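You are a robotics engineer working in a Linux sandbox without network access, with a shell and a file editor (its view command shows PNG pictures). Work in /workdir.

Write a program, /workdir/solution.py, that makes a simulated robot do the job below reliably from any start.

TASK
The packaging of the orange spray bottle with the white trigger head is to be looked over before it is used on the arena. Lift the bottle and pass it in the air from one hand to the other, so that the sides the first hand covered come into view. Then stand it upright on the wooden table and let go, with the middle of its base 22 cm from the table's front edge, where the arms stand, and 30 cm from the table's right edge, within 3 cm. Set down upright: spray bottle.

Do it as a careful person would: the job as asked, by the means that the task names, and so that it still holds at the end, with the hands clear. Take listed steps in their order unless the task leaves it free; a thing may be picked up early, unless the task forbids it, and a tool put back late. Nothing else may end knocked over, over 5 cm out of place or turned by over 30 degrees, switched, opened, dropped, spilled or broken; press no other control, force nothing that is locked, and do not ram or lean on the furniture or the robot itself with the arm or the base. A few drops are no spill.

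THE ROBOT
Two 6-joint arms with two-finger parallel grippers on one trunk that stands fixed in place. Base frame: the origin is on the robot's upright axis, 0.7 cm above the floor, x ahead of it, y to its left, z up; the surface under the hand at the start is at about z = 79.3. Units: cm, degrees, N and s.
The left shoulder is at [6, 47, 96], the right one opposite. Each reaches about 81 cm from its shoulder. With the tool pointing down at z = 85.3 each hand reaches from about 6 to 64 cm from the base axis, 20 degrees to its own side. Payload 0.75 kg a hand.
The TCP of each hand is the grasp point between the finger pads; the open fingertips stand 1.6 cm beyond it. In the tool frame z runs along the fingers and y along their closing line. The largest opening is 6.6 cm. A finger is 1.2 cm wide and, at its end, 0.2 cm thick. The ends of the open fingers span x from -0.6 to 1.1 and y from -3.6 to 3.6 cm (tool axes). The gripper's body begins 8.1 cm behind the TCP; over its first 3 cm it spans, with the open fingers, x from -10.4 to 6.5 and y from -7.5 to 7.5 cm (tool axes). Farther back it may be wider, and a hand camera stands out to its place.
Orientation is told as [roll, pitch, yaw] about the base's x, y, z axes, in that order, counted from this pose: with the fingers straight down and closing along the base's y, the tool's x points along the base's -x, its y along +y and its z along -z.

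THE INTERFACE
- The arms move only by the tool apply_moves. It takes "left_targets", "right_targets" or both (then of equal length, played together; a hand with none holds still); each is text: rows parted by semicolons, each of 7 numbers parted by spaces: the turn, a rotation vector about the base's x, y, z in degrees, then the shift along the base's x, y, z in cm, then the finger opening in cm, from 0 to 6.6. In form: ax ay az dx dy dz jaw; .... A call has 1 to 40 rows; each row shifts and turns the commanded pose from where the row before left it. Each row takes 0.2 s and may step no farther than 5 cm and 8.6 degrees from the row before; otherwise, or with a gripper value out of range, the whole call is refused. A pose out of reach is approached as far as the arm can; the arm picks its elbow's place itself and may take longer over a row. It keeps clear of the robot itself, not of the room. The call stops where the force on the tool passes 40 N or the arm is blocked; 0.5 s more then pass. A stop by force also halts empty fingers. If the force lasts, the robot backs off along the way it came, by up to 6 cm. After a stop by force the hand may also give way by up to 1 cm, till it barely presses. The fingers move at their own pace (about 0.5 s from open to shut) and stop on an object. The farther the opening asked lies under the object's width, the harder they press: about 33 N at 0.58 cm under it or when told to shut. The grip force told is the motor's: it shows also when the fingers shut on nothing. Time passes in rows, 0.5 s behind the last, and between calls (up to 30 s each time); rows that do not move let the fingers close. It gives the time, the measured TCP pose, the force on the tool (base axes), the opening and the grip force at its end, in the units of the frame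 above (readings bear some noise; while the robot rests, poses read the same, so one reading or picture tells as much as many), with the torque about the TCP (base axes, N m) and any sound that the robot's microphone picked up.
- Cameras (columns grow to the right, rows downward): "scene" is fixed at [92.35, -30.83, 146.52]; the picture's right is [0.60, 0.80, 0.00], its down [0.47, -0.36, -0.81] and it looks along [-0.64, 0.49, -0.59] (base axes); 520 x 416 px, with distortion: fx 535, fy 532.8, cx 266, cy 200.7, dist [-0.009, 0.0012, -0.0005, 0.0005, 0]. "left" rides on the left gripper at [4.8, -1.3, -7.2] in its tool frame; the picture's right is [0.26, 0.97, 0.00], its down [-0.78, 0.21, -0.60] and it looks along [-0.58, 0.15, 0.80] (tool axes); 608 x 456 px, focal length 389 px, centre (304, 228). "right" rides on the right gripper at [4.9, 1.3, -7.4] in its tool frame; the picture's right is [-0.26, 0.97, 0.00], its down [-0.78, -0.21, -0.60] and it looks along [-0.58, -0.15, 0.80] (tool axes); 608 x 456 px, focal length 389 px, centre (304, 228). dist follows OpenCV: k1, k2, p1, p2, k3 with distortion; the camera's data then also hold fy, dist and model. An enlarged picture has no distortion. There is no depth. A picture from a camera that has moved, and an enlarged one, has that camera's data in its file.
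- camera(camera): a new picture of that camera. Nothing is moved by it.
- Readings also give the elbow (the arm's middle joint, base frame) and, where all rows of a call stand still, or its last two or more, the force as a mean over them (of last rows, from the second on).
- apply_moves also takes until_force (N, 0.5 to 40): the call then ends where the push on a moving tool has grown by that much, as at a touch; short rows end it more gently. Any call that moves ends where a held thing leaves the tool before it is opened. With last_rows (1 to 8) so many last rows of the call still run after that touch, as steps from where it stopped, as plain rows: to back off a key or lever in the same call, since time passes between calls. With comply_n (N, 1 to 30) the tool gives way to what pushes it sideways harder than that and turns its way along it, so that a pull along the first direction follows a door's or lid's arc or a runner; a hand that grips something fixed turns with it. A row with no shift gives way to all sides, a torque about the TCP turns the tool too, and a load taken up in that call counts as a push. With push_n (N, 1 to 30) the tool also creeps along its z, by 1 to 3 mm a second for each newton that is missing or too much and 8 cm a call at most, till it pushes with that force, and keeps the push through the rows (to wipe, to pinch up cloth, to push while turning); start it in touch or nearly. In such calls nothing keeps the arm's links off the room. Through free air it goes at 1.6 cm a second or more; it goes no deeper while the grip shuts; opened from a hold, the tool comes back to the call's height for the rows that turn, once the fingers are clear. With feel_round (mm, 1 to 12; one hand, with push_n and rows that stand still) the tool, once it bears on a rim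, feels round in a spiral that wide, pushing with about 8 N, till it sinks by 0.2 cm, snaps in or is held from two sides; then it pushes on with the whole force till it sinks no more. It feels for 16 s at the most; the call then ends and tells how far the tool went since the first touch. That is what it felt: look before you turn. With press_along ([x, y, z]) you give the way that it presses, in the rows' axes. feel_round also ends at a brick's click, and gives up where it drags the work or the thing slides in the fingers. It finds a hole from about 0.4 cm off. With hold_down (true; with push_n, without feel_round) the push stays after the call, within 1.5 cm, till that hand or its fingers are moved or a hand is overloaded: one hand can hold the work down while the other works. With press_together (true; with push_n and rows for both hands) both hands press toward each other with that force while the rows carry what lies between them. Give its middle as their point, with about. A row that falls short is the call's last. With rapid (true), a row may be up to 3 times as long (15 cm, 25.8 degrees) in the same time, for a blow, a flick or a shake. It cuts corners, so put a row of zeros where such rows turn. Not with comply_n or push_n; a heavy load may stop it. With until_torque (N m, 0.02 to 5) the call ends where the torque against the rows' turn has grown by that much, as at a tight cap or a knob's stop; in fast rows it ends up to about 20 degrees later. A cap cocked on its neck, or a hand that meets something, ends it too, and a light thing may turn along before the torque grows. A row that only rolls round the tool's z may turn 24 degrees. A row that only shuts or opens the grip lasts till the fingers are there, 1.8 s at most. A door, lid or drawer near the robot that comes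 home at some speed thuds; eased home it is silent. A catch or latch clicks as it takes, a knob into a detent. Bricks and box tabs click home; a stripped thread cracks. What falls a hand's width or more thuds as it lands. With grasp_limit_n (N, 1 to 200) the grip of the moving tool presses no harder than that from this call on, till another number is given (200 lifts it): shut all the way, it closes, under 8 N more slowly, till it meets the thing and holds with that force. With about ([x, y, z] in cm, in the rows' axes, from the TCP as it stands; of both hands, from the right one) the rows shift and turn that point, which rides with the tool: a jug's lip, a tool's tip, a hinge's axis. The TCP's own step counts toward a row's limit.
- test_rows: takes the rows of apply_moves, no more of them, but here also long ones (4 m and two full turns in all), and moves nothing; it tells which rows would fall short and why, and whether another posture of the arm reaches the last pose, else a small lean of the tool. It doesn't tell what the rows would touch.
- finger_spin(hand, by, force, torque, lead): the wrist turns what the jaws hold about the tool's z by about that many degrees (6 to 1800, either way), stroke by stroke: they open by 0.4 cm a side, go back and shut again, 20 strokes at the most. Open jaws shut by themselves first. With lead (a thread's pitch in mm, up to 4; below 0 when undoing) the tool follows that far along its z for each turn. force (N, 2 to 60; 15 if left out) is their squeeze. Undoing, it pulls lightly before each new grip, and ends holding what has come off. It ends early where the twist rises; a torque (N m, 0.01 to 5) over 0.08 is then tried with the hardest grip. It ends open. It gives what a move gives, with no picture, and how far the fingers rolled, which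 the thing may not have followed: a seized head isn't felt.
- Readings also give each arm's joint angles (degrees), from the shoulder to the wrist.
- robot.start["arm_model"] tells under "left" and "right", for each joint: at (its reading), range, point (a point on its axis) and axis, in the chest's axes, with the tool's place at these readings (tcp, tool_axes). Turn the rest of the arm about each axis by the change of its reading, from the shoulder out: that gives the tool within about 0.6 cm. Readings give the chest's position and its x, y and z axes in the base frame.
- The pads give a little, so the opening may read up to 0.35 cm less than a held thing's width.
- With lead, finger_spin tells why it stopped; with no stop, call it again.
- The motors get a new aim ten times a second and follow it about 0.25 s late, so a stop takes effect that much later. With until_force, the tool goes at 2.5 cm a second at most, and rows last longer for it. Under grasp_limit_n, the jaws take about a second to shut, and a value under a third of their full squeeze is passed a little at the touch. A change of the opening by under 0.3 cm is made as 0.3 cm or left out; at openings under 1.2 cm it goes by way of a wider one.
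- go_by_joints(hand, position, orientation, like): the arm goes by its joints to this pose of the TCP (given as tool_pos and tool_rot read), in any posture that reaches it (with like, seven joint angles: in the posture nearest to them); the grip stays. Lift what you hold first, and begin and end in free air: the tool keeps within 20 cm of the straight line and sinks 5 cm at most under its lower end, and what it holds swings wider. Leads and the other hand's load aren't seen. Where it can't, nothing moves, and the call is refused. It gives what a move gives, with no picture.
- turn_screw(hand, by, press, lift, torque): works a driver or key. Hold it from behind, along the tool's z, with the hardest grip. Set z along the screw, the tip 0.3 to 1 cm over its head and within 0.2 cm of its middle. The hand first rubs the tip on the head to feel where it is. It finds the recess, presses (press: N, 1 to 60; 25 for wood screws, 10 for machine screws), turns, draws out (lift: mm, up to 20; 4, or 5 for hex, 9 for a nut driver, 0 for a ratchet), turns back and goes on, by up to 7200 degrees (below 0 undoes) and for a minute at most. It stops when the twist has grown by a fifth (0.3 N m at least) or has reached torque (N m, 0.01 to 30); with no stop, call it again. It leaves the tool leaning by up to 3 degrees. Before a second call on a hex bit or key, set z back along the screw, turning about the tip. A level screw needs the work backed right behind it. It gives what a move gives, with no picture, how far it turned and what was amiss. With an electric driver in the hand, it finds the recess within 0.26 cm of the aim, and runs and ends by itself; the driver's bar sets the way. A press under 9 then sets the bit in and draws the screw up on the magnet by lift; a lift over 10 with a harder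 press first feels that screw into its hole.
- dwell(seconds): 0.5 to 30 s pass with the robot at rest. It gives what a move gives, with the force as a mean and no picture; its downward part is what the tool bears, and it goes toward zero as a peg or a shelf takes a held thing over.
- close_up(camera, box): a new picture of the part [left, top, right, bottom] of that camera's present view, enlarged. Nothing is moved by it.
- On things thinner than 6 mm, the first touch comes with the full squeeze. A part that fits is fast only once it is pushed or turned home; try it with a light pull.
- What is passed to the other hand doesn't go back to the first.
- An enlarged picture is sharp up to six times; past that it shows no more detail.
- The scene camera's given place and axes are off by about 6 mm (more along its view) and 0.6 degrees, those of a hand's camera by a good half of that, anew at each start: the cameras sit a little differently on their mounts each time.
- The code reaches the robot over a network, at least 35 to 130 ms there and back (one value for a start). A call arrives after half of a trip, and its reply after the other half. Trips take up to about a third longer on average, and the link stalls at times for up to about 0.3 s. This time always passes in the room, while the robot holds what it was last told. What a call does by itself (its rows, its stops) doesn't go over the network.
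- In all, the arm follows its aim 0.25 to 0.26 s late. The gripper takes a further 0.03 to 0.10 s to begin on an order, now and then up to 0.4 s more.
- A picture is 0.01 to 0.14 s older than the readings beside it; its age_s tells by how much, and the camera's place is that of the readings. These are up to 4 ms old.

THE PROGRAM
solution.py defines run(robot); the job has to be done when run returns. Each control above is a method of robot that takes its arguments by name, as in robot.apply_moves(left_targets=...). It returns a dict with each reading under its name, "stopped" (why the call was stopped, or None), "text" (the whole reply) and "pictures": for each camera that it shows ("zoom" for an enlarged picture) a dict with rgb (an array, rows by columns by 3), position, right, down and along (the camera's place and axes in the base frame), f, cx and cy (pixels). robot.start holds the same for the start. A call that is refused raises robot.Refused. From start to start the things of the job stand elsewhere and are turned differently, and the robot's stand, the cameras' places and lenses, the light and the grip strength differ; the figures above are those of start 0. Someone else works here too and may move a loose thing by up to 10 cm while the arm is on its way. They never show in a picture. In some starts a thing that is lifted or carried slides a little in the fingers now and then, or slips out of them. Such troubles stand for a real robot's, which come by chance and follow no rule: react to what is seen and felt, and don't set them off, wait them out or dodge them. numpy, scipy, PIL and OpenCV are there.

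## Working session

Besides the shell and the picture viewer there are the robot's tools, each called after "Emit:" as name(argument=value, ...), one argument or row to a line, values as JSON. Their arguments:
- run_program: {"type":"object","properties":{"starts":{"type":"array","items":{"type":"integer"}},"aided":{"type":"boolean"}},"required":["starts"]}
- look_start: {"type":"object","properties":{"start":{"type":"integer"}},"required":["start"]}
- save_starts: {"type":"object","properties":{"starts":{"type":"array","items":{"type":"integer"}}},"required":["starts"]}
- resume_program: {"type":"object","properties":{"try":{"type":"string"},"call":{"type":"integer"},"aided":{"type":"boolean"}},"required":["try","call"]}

Start 0 reads:
time_s: 0.0
left_tool_pos: [32.85, 71.42, 99.93]
left_tool_rot: [-1.3, 1.4, -0.1]
left_contact_force: [0.7, 0.5, 0.9]
left_wrist_torque: [-0.01, 0.07, 0.0]
left_gripper_width: 6.6
left_finger_force: 0.0
left_joint angles: [-42.3, 3.0, 0.0, 98.0, 0.0, 80.9, -42.4]
left_elbow: [11.59, 52.11, 125.59]
right_tool_pos: [36.57, -20.35, 104.53]
right_tool_rot: [-0.5, 0.6, 0.0]
right_contact_force: [0.0, -0.1, -0.4]
right_wrist_torque: [0.05, -0.05, 0.01]
right_gripper_width: 6.6
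right_finger_force: 0.1
right_joint angles: [41.1, 9.6, 0.0, 80.6, 0.0, 90.6, 41.0]
right_elbow: [14.2, -39.91, 124.61]
chest position: [-0.01, -0.0, 96.01]
chest axes: [[1.0, -0.0001, 0.0], [0.0001, 1.0, 0.0], [0.0, 0.0, 1.0]]
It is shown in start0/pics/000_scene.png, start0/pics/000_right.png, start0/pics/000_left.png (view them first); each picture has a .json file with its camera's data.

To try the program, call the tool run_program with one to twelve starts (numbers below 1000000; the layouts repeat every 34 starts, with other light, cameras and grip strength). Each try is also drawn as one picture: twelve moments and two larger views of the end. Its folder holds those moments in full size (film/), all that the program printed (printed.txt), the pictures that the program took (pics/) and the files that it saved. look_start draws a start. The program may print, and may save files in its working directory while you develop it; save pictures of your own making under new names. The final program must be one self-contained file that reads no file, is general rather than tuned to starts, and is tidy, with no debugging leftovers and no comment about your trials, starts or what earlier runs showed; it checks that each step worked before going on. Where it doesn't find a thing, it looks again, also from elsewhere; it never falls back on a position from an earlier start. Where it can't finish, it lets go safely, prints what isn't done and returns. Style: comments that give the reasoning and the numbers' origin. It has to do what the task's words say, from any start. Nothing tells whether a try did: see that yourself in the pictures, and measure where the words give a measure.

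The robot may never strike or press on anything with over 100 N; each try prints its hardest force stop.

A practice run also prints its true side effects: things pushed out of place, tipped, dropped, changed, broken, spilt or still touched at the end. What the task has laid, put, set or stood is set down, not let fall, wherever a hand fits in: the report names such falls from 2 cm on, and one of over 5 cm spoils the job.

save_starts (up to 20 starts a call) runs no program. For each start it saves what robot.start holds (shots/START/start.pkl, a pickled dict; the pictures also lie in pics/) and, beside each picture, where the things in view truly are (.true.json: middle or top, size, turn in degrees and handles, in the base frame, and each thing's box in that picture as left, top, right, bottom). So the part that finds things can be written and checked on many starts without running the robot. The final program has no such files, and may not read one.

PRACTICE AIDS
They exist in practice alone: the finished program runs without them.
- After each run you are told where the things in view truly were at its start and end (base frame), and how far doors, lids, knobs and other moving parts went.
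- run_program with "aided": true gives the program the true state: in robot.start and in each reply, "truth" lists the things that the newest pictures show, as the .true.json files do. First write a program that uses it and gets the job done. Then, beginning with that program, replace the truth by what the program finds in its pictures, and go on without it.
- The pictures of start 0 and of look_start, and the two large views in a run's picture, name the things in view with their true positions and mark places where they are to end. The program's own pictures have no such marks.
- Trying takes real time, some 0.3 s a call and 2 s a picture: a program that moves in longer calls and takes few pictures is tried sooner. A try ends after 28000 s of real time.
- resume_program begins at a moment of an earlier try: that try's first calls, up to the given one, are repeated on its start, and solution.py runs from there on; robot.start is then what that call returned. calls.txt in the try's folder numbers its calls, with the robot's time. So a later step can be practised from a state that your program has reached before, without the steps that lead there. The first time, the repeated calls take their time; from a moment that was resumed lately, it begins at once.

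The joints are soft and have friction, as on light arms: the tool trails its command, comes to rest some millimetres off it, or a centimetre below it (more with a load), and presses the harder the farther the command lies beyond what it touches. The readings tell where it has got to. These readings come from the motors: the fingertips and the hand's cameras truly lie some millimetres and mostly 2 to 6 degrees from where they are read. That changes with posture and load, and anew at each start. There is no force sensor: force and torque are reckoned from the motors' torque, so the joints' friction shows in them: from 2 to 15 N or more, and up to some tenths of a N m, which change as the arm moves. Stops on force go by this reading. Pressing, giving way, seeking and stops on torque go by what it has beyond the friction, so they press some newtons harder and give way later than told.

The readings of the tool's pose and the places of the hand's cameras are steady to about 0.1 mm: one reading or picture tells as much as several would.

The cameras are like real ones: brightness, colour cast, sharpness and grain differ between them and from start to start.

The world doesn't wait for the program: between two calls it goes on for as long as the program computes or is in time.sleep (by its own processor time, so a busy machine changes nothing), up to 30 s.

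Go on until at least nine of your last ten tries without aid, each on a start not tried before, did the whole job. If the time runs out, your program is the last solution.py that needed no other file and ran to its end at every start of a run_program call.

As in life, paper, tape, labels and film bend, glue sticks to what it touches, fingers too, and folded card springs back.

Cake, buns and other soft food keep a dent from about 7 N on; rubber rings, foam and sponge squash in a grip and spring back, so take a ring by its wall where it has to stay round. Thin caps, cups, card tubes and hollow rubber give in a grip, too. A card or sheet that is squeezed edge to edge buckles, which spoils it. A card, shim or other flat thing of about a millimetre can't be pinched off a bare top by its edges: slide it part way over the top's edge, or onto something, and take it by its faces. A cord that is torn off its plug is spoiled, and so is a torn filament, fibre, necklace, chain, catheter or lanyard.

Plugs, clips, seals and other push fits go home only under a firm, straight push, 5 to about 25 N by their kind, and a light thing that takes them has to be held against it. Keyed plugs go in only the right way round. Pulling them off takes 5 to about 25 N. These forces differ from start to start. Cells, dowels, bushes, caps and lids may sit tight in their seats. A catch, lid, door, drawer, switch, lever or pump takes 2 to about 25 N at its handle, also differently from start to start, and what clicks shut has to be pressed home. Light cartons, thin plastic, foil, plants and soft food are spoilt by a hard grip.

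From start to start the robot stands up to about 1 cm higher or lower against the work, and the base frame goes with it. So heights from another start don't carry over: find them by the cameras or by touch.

```bash
cd /workdir; ls -laR . | head -50; cat start0/pics/*.json; nproc; python3 -V
```

```text
.:
total 16
drwxr-xr-x  4 agent agent 4096 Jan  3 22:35 .
drwxr-xr-x 22 root  root  4096 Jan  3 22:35 ..
drwxr-xr-x  2 agent agent 4096 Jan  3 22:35 pics
drwxr-xr-x  3 agent agent 4096 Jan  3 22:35 start0

./pics:
total 8
drwxr-xr-x 2 agent agent 4096 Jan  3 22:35 .
drwxr-xr-x 4 agent agent 4096 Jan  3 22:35 ..

./start0:
total 12
drwxr-xr-x 3 agent agent 4096 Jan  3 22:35 .
drwxr-xr-x 4 agent agent 4096 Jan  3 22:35 ..
drwxr-xr-x 2 agent agent 4096 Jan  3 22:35 pics

./start0/pics:
total 1028
drwxr-xr-x 2 agent agent   4096 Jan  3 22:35 .
drwxr-xr-x 3 agent agent   4096 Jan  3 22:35 ..
-rw-r--r-- 1 agent agent    196 Jan  1  1970 000_left.json
-rw-r--r-- 1 agent agent 336098 Jan  1  1970 000_left.png
-rw-r--r-- 1 agent agent    199 Jan  1  1970 000_right.json
-rw-r--r-- 1 agent agent 382428 Jan  1  1970 000_right.png
-rw-r--r-- 1 agent agent    274 Jan  1  1970 000_scene.json
-rw-r--r-- 1 agent agent 306083 Jan  1  1970 000_scene.png
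{"position": [28.21, 70.37, 107.29], "right": [-0.2546, 0.967, -0.0153], "down": [0.7903, 0.2171, 0.5729], "along": [0.5572, 0.1338, -0.8195], "f": 388.7, "cx": 304.0, "cy": 228.0, "age_s": 0.039}{"position": [31.68, -19.06, 112.03], "right": [0.2559, 0.9667, -0.0102], "down": [0.7814, -0.2006, 0.5908], "along": [0.5691, -0.1593, -0.8067], "f": 388.7, "cx": 304.0, "cy": 228.0, "age_s": 0.038}{"position": [92.35, -30.83, 146.52], "right": [0.6049, 0.7963, 0.0], "down": [0.4689, -0.3562, -0.8082], "along": [-0.6436, 0.4889, -0.5889], "f": 535.0, "cx": 266.0, "cy": 200.7, "fy": 532.8, "dist": [-0.009, 0.0012, -0.0005, 0.0005, 0], "model": "radial", "age_s": 0.059}2
Python 3.13.15
```

View /workdir/start0/pics/000_scene.png

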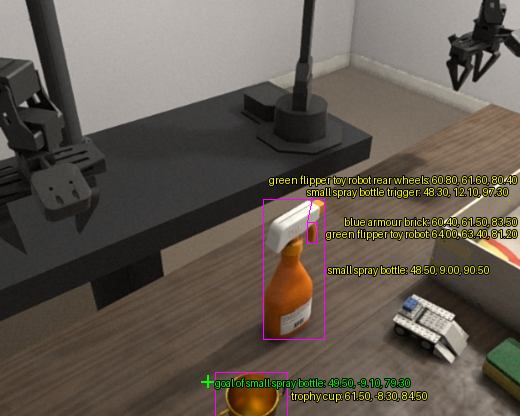

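View /workdir/start0/pics/000_right.png

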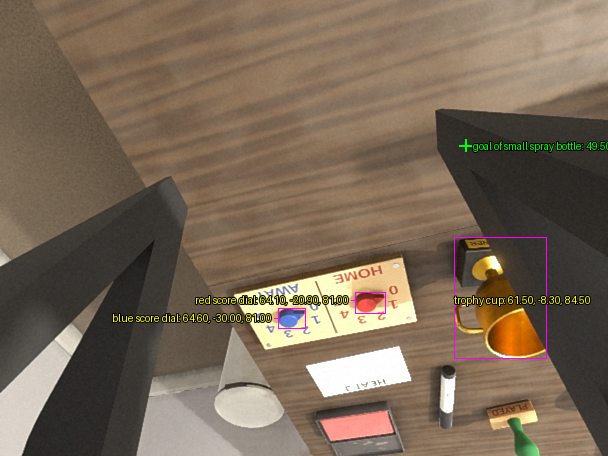

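View /workdir/start0/pics/000_left.png

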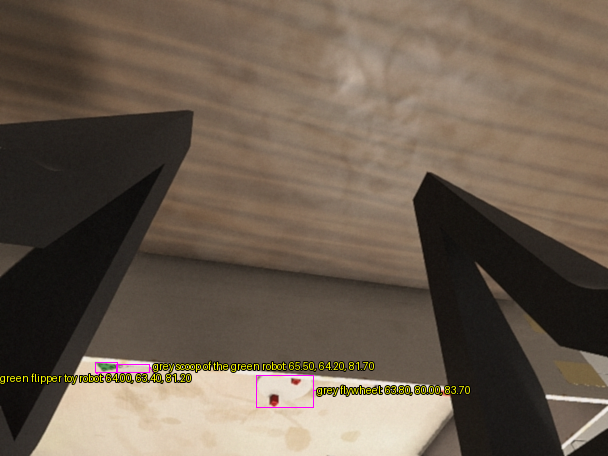

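Emit:
save_starts(
  starts=[0,1,2,3,4,5,6,7,8,9,10,11,12,13,14,15,16,17,18,19],
)

```text
shots/0: start.pkl, pics/000_scene.true.json, pics/000_right.true.json, pics/000_left.true.json
shots/1: start.pkl, pics/000_scene.true.json, pics/000_right.true.json, pics/000_left.true.json
shots/2: start.pkl, pics/000_scene.true.json, pics/000_right.true.json, pics/000_left.true.json
shots/3: start.pkl, pics/000_scene.true.json, pics/000_right.true.json, pics/000_left.true.json
shots/4: start.pkl, pics/000_scene.true.json, pics/000_right.true.json, pics/000_left.true.json
shots/5: start.pkl, pics/000_scene.true.json, pics/000_right.true.json, pics/000_left.true.json
shots/6: start.pkl, pics/000_scene.true.json, pics/000_right.true.json, pics/000_left.true.json
shots/7: start.pkl, pics/000_scene.true.json, pics/000_right.true.json, pics/000_left.true.json
shots/8: start.pkl, pics/000_scene.true.json, pics/000_right.true.json, pics/000_left.true.json
shots/9: start.pkl, pics/000_scene.true.json, pics/000_right.true.json, pics/000_left.true.json
shots/10: start.pkl, pics/000_scene.true.json, pics/000_right.true.json, pics/000_left.true.json
shots/11: start.pkl, pics/000_scene.true.json, pics/000_right.true.json, pics/000_left.true.json
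shots/12: start.pkl, pics/000_scene.true.json, pics/000_right.true.json, pics/000_left.true.json
shots/13: start.pkl, pics/000_scene.true.json, pics/000_right.true.json, pics/000_left.true.json
shots/14: start.pkl, pics/000_scene.true.json, pics/000_right.true.json, pics/000_left.true.json
shots/15: start.pkl, pics/000_scene.true.json, pics/000_right.true.json, pics/000_left.true.json
shots/16: start.pkl, pics/000_scene.true.json, pics/000_right.true.json, pics/000_left.true.json
shots/17: start.pkl, pics/000_scene.true.json, pics/000_right.true.json, pics/000_left.true.json
shots/18: start.pkl, pics/000_scene.true.json, pics/000_right.true.json, pics/000_left.true.json
shots/19: start.pkl, pics/000_scene.true.json, pics/000_right.true.json, pics/000_left.true.json
```

```bash
cd /workdir; ls shots/0/pics; cat shots/0/pics/*.true.json; python3 -c "
import pickle,pprint
d=pickle.load(open('shots/0/start.pkl','rb'))
for k,v in d.items():
    if k=='pictures':
        for c,p in v.items(): print(c,{a:(b if a!='rgb' else b.shape) for a,b in p.items()})
    else: print(k, ':', end=' '); pprint.pprint(v,width=200)
"
```

```text
000_left.json
000_left.png
000_left.true.json
000_right.json
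000_right.png
000_right.true.json
000_scene.json
000_scene.png
000_scene.true.json
{"time_s": 0.0, "things": [{"name": "small spray bottle", "centre": [48.5, 9.0, 90.5], "size": [9.9, 5.2, 22.5], "yaw": -86.0, "tilt": 0, "foot_top_z": [79.3, 101.8]}, {"name": "table front strip", "top": [38.7, 35.3, 79.3], "size": [144.0, 27.0], "yaw": -86.0}, {"name": "blue armour brick", "centre": [60.4, 61.5, 83.5], "size": [1.6, 2.4, 1.1], "yaw": 29.0, "tilt": 0, "foot_top_z": [82.9, 84.0]}, {"name": "trophy cup", "centre": [61.5, -8.3, 84.5], "size": [10.3, 6.2, 10.5], "yaw": -96.0, "tilt": 0, "foot_top_z": [79.3, 89.8]}, {"name": "small spray bottle trigger", "centre": [48.3, 12.1, 97.3], "handles": [[48.3, 12.8, 96.8]], "moves": "turns", "axis": [-1.0, -0.06, 0.0], "pivot": [48.3, 11.7, 99.6], "now": -0.0, "shut_open": [0.0, 20.0]}, {"name": "green flipper toy robot rear wheels", "centre": [60.8, 61.6, 80.4], "moves": "turns", "axis": [-0.48, 0.88, 0.0], "pivot": [60.8, 61.6, 80.4], "now": -0.0, "shut_open": [0.0, 360.0]}, {"name": "red score dial", "centre": [64.1, -20.9, 81.0], "handles": [[64.1, -21.1, 81.1]], "moves": "turns", "axis": [0.0, 0.0, -1.0], "pivot": [64.1, -21.1, 80.5], "now": 0.0, "shut_open": [0.0, 200.0]}, {"name": "grey flywheel", "centre": [63.8, 80.0, 83.7], "handles": [[65.9, 79.4, 84.6]], "moves": "turns", "axis": [0.0, 0.0, 1.0], "pivot": [63.8, 80.0, 83.6], "now": 0.0, "shut_open": [0.0, 360.0], "box": [256, 375, 313, 407]}, {"name": "green flipper toy robot", "centre": [64.0, 63.4, 81.2], "size": [10.2, 7.2, 3.4], "yaw": 29.0, "tilt": 0, "foot_top_z": [79.5, 82.9], "box": [95, 362, 117, 372]}, {"name": "blue score dial", "centre": [64.6, -30.0, 81.0], "handles": [[64.7, -30.2, 81.1]], "moves": "turns", "axis": [0.0, 0.0, -1.0], "pivot": [64.7, -30.2, 80.5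], "now": 0.0, "shut_open": [0.0, 200.0]}, {"name": "grey scoop of the green robot", "centre": [65.5, 64.2, 81.7], "handles": [[67.0, 65.0, 81.7]], "moves": "turns", "axis": [0.48, -0.88, 0.0], "pivot": [62.3, 62.5, 82.4], "now": -0.0, "shut_open": [0.0, 70.0], "box": [116, 364, 149, 372]}]}{"time_s": 0.0, "things": [{"name": "small spray bottle", "centre": [48.5, 9.0, 90.5], "size": [9.9, 5.2, 22.5], "yaw": -86.0, "tilt": 0, "foot_top_z": [79.3, 101.8]}, {"name": "table front strip", "top": [38.7, 35.3, 79.3], "size": [144.0, 27.0], "yaw": -86.0}, {"name": "blue armour brick", "centre": [60.4, 61.5, 83.5], "size": [1.6, 2.4, 1.1], "yaw": 29.0, "tilt": 0, "foot_top_z": [82.9, 84.0]}, {"name": "trophy cup", "centre": [61.5, -8.3, 84.5], "size": [10.3, 6.2, 10.5], "yaw": -96.0, "tilt": 0, "foot_top_z": [79.3, 89.8], "box": [454, 237, 546, 358]}, {"name": "small spray bottle trigger", "centre": [48.3, 12.1, 97.3], "handles": [[48.3, 12.8, 96.8]], "moves": "turns", "axis": [-1.0, -0.06, 0.0], "pivot": [48.3, 11.7, 99.6], "now": -0.0, "shut_open": [0.0, 20.0]}, {"name": "green flipper toy robot rear wheels", "centre": [60.8, 61.6, 80.4], "moves": "turns", "axis": [-0.48, 0.88, 0.0], "pivot": [60.8, 61.6, 80.4], "now": -0.0, "shut_open": [0.0, 360.0]}, {"name": "red score dial", "centre": [64.1, -20.9, 81.0], "handles": [[64.1, -21.1, 81.1]], "moves": "turns", "axis": [0.0, 0.0, -1.0], "pivot": [64.1, -21.1, 80.5], "now": 0.0, "shut_open": [0.0, 200.0], "box": [355, 292, 385, 313]}, {"name": "grey flywheel", "centre": [63.8, 80.0, 83.7], "handles": [[65.9, 79.4, 84.6]], "moves": "turns", "axis": [0.0, 0.0, 1.0], "pivot": [63.8, 80.0, 83.6], "now": 0.0, "shut_open": [0.0, 360.0]}, {"name": "green flipper toy robot", "centre": [64.0, 63.4, 81.2], "size": [10.2, 7.2, 3.4], "yaw":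 29.0, "tilt": 0, "foot_top_z": [79.5, 82.9]}, {"name": "blue score dial", "centre": [64.6, -30.0, 81.0], "handles": [[64.7, -30.2, 81.1]], "moves": "turns", "axis": [0.0, 0.0, -1.0], "pivot": [64.7, -30.2, 80.5], "now": 0.0, "shut_open": [0.0, 200.0], "box": [278, 308, 305, 328]}, {"name": "grey scoop of the green robot", "centre": [65.5, 64.2, 81.7], "handles": [[67.0, 65.0, 81.7]], "moves": "turns", "axis": [0.48, -0.88, 0.0], "pivot": [62.3, 62.5, 82.4], "now": -0.0, "shut_open": [0.0, 70.0]}]}{"time_s": 0.0, "things": [{"name": "small spray bottle", "centre": [48.5, 9.0, 90.5], "size": [9.9, 5.2, 22.5], "yaw": -86.0, "tilt": 0, "foot_top_z": [79.3, 101.8], "box": [263, 199, 324, 339]}, {"name": "table front strip", "top": [38.7, 35.3, 79.3], "size": [144.0, 27.0], "yaw": -86.0}, {"name": "blue armour brick", "centre": [60.4, 61.5, 83.5], "size": [1.6, 2.4, 1.1], "yaw": 29.0, "tilt": 0, "foot_top_z": [82.9, 84.0], "box": [533, 214, 539, 226]}, {"name": "trophy cup", "centre": [61.5, -8.3, 84.5], "size": [10.3, 6.2, 10.5], "yaw": -96.0, "tilt": 0, "foot_top_z": [79.3, 89.8], "box": [215, 372, 287, 419]}, {"name": "small spray bottle trigger", "centre": [48.3, 12.1, 97.3], "handles": [[48.3, 12.8, 96.8]], "moves": "turns", "axis": [-1.0, -0.06, 0.0], "pivot": [48.3, 11.7, 99.6], "now": -0.0, "shut_open": [0.0, 20.0], "box": [307, 222, 317, 243]}, {"name": "green flipper toy robot rear wheels", "centre": [60.8, 61.6, 80.4], "moves": "turns", "axis": [-0.48, 0.88, 0.0], "pivot": [60.8, 61.6, 80.4], "now": -0.0, "shut_open": [0.0, 360.0], "box": [529, 236, 539, 247]}, {"name": "red score dial", "centre": [64.1, -20.9, 81.0], "handles": [[64.1, -21.1, 81.1]], "moves": "turns", "axis": [0.0, 0.0, -1.0], "pivot": [64.1, -21.1, 80.5], "now": 0.0, "shut_open": [0.0, 200.0]}, {"name":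 "grey flywheel", "centre": [63.8, 80.0, 83.7], "handles": [[65.9, 79.4, 84.6]], "moves": "turns", "axis": [0.0, 0.0, 1.0], "pivot": [63.8, 80.0, 83.6], "now": 0.0, "shut_open": [0.0, 360.0]}, {"name": "green flipper toy robot", "centre": [64.0, 63.4, 81.2], "size": [10.2, 7.2, 3.4], "yaw": 29.0, "tilt": 0, "foot_top_z": [79.5, 82.9], "box": [527, 214, 539, 241]}, {"name": "blue score dial", "centre": [64.6, -30.0, 81.0], "handles": [[64.7, -30.2, 81.1]], "moves": "turns", "axis": [0.0, 0.0, -1.0], "pivot": [64.7, -30.2, 80.5], "now": 0.0, "shut_open": [0.0, 200.0]}, {"name": "grey scoop of the green robot", "centre": [65.5, 64.2, 81.7], "handles": [[67.0, 65.0, 81.7]], "moves": "turns", "axis": [0.48, -0.88, 0.0], "pivot": [62.3, 62.5, 82.4], "now": -0.0, "shut_open": [0.0, 70.0]}]}stopped : None
text : ('time_s: 0.0\n'
 'left_tool_pos: [32.85, 71.42, 99.93]\n'
 'left_tool_rot: [-1.3, 1.4, -0.1]\n'
 'left_contact_force: [0.7, 0.5, 0.9]\n'
 'left_wrist_torque: [-0.01, 0.07, 0.0]\n'
 'left_gripper_width: 6.6\n'
 'left_finger_force: 0.0\n'
 'left_joint angles: [-42.3, 3.0, 0.0, 98.0, 0.0, 80.9, -42.4]\n'
 'left_elbow: [11.59, 52.11, 125.59]\n'
 'right_tool_pos: [36.57, -20.35, 104.53]\n'
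 'right_tool_rot: [-0.5, 0.6, 0.0]\n'
 'right_contact_force: [0.0, -0.1, -0.4]\n'
 'right_wrist_torque: [0.05, -0.05, 0.01]\n'
 'right_gripper_width: 6.6\n'
 'right_finger_force: 0.1\n'
 'right_joint angles: [41.1, 9.6, 0.0, 80.6, 0.0, 90.6, 41.0]\n'
 'right_elbow: [14.2, -39.91, 124.61]\n'
 'chest position: [-0.01, -0.0, 96.01]\n'
 'chest axes: [[1.0, -0.0001, 0.0], [0.0001, 1.0, 0.0], [0.0, 0.0, 1.0]]')
time_s : 0.0
left_tool_pos : [32.85, 71.42, 99.93]
left_tool_rot : [-1.3, 1.4, -0.1]
left_contact_force : [0.7, 0.5, 0.9]
left_wrist_torque : [-0.01, 0.07, 0.0]
left_gripper_width : 6.6
left_finger_force : 0.0
left_joint angles : [-42.3, 3.0, 0.0, 98.0, 0.0, 80.9, -42.4]
left_elbow : [11.59, 52.11, 125.59]
right_tool_pos : [36.57, -20.35, 104.53]
right_tool_rot : [-0.5, 0.6, 0.0]
right_contact_force : [0.0, -0.1, -0.4]
right_wrist_torque : [0.05, -0.05, 0.01]
right_gripper_width : 6.6
right_finger_force : 0.1
right_joint angles : [41.1, 9.6, 0.0, 80.6, 0.0, 90.6, 41.0]
right_elbow : [14.2, -39.91, 124.61]
chest position : [-0.01, -0.0, 96.01]
chest axes : [[1.0, -0.0001, 0.0], [0.0001, 1.0, 0.0], [0.0, 0.0, 1.0]]
scene {'position': array([ 92.35, -30.83, 146.52]), 'right': array([0.6049, 0.7963, 0.    ]), 'down': array([ 0.4689, -0.3562, -0.8082]), 'along': array([-0.6436,  0.4889, -0.5889]), 'f': 535.0, 'cx': 266.0, 'cy': 200.7, 'fy': 532.8, 'dist': array([-0.009 ,  0.0012, -0.0005,  0.0005,  0.    ]), 'model': 'radial', 'age_s': 0.059, 'rgb': (416, 520, 3)}
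right {'position': array([ 31.68, -19.06, 112.03]), 'right': array([ 0.2559,  0.9667, -0.0102]), 'down': array([ 0.7814, -0.2006,  0.5908]), 'along': array([ 0.5691, -0.1593, -0.8067]), 'f': 388.7, 'cx': 304.0, 'cy': 228.0, 'age_s': 0.038, 'rgb': (456, 608, 3)}
left {'position': array([ 28.21,  70.37, 107.29]), 'right': array([-0.2546,  0.967 , -0.0153]), 'down': array([0.7903, 0.2171, 0.5729]), 'along': array([ 0.5572,  0.1338, -0.8195]), 'f': 388.7, 'cx': 304.0, 'cy': 228.0, 'age_s': 0.039, 'rgb': (456, 608, 3)}
arm_model : {'left': {'at': [-42.28, 3.05, 0.01, 98.04, 0.0, 80.89, -42.41],
          'axis': [[0.0, 0.0, -1.0], [-0.6728, 0.7398, 0.0], [0.0, 0.0, 0.0], [-0.6728, 0.7398, 0.0], [-0.726, -0.6603, 0.1923], [-0.6728, 0.7398, 0.0], [0.0256, 0.0232, 0.9994]],
          'point': [[6.0, 47.0, -4.81], [6.0, 47.0, 0.0], [6.0, 47.0, 0.0], [11.58, 52.07, 29.64], [26.1, 65.28, 25.79], [33.36, 71.88, 23.87], [33.09, 71.64, 13.4]],
          'range': [[-175.0, 175.0], [-104.0, 70.0], [0.0, 0.0], [2.0, 178.0], [-175.0, 175.0], [-105.0, 126.0], [-175.0, 175.0]],
          'slides': [False, False, False, False, False, False, False],
          'tcp': [32.86, 71.42, 3.91],
          'tool_axes': [[-0.9997, 0.0017, 0.0247], [0.0011, 0.9997, -0.0232], [-0.0248, -0.0232, -0.9994]]},
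 'right': {'at': [41.1, 9.56, 0.0, 80.61, 0.01, 90.64, 41.04],
           'axis': [[0.0, 0.0, 1.0], [-0.6574, 0.7535, 0.0], [0.0, 0.0, 0.0], [-0.6574, 0.7535, 0.0], [0.7535, 0.6574, -0.0029], [-0.6574, 0.7535, 0.0002], [-0.0107, -0.0091, -0.9999]],
           'point': [[6.0, -47.0, -4.8], [6.0, -47.0, 0.0], [6.0, -47.0, 0.0], [14.18, -39.87, 28.6], [29.25, -26.72, 28.54], [36.78, -20.14, 28.51], [36.67, -20.24, 18.04]],
           'range': [[-175.0, 175.0], [-104.0, 70.0], [0.0, 0.0], [2.0, 178.0], [-175.0, 175.0], [-105.0, 126.0], [-175.0, 175.0]],
           'slides': [False, False, False, False, False, False, False],
           'tcp': [36.58, -20.32, 8.54],
           'tool_axes': [[-1.0, -0.0003, 0.0099], [-0.0003, 1.0, -0.0091], [-0.0099, -0.0091, -0.9999]]}}
```

```bash
cd /workdir; mkdir -p dev; cat > dev/mont.py <<'E'
import sys,cv2,numpy as np
def mont(files,out,cols=4,scale=1.0,labels=None):
    ims=[]
    for i,f in enumerate(files):
        im=cv2.imread(f) if isinstance(f,str) else f.copy()
        im=cv2.resize(im,None,fx=scale,fy=scale,interpolation=cv2.INTER_AREA)
        cv2.putText(im,str(labels[i] if labels else (f[-28:] if isinstance(f,str) else i)),(4,14),0,0.45,(0,255,255),1)
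        ims.append(im)
    h=max(i.shape[0] for i in ims);w=max(i.shape[1] for i in ims)
    rows=(len(ims)+cols-1)//cols
    M=np.zeros((rows*h,cols*w,3),np.uint8)
    for k,i in enumerate(ims):
        M[(k//cols)*h:(k//cols)*h+i.shape[0],(k%cols)*w:(k%cols)*w+i.shape[1]]=i
    cv2.imwrite(out,M)
if __name__=='__main__':
    mont(sys.argv[4:],sys.argv[1],int(sys.argv[2]),float(sys.argv[3]))
E
python3 dev/mont.py dev/m1.png 4 0.9 $(for i in $(seq 0 11); do echo shots/$i/pics/000_scene.png; done)
python3 dev/mont.py dev/m2.png 4 0.75 $(for i in $(seq 0 11); do echo shots/$i/pics/000_right.png; done)
python3 dev/mont.py dev/m3.png 4 0.75 $(for i in $(seq 0 11); do echo shots/$i/pics/000_left.png; done)
```

```text
(no output)
```

Emit:
save_starts(
  starts=[20,21,22,23,24,25,26,27,28,29,30,31,32,33,34,35,36,37,38,39],
)

```text
shots/20: start.pkl, pics/000_scene.true.json, pics/000_right.true.json, pics/000_left.true.json
shots/21: start.pkl, pics/000_scene.true.json, pics/000_right.true.json, pics/000_left.true.json
shots/22: start.pkl, pics/000_scene.true.json, pics/000_right.true.json, pics/000_left.true.json
shots/23: start.pkl, pics/000_scene.true.json, pics/000_right.true.json, pics/000_left.true.json
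shots/24: start.pkl, pics/000_scene.true.json, pics/000_right.true.json, pics/000_left.true.json
shots/25: start.pkl, pics/000_scene.true.json, pics/000_right.true.json, pics/000_left.true.json
shots/26: start.pkl, pics/000_scene.true.json, pics/000_right.true.json, pics/000_left.true.json
shots/27: start.pkl, pics/000_scene.true.json, pics/000_right.true.json, pics/000_left.true.json
shots/28: start.pkl, pics/000_scene.true.json, pics/000_right.true.json, pics/000_left.true.json
shots/29: start.pkl, pics/000_scene.true.json, pics/000_right.true.json, pics/000_left.true.json
shots/30: start.pkl, pics/000_scene.true.json, pics/000_right.true.json, pics/000_left.true.json
shots/31: start.pkl, pics/000_scene.true.json, pics/000_right.true.json, pics/000_left.true.json
shots/32: start.pkl, pics/000_scene.true.json, pics/000_right.true.json, pics/000_left.true.json
shots/33: start.pkl, pics/000_scene.true.json, pics/000_right.true.json, pics/000_left.true.json
shots/34: start.pkl, pics/000_scene.true.json, pics/000_right.true.json, pics/000_left.true.json
shots/35: start.pkl, pics/000_scene.true.json, pics/000_right.true.json, pics/000_left.true.json
shots/36: start.pkl, pics/000_scene.true.json, pics/000_right.true.json, pics/000_left.true.json
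shots/37: start.pkl, pics/000_scene.true.json, pics/000_right.true.json, pics/000_left.true.json
shots/38: start.pkl, pics/000_scene.true.json, pics/000_right.true.json, pics/000_left.true.json
shots/39: start.pkl, pics/000_scene.true.json, pics/000_right.true.json, pics/000_left.true.json
```

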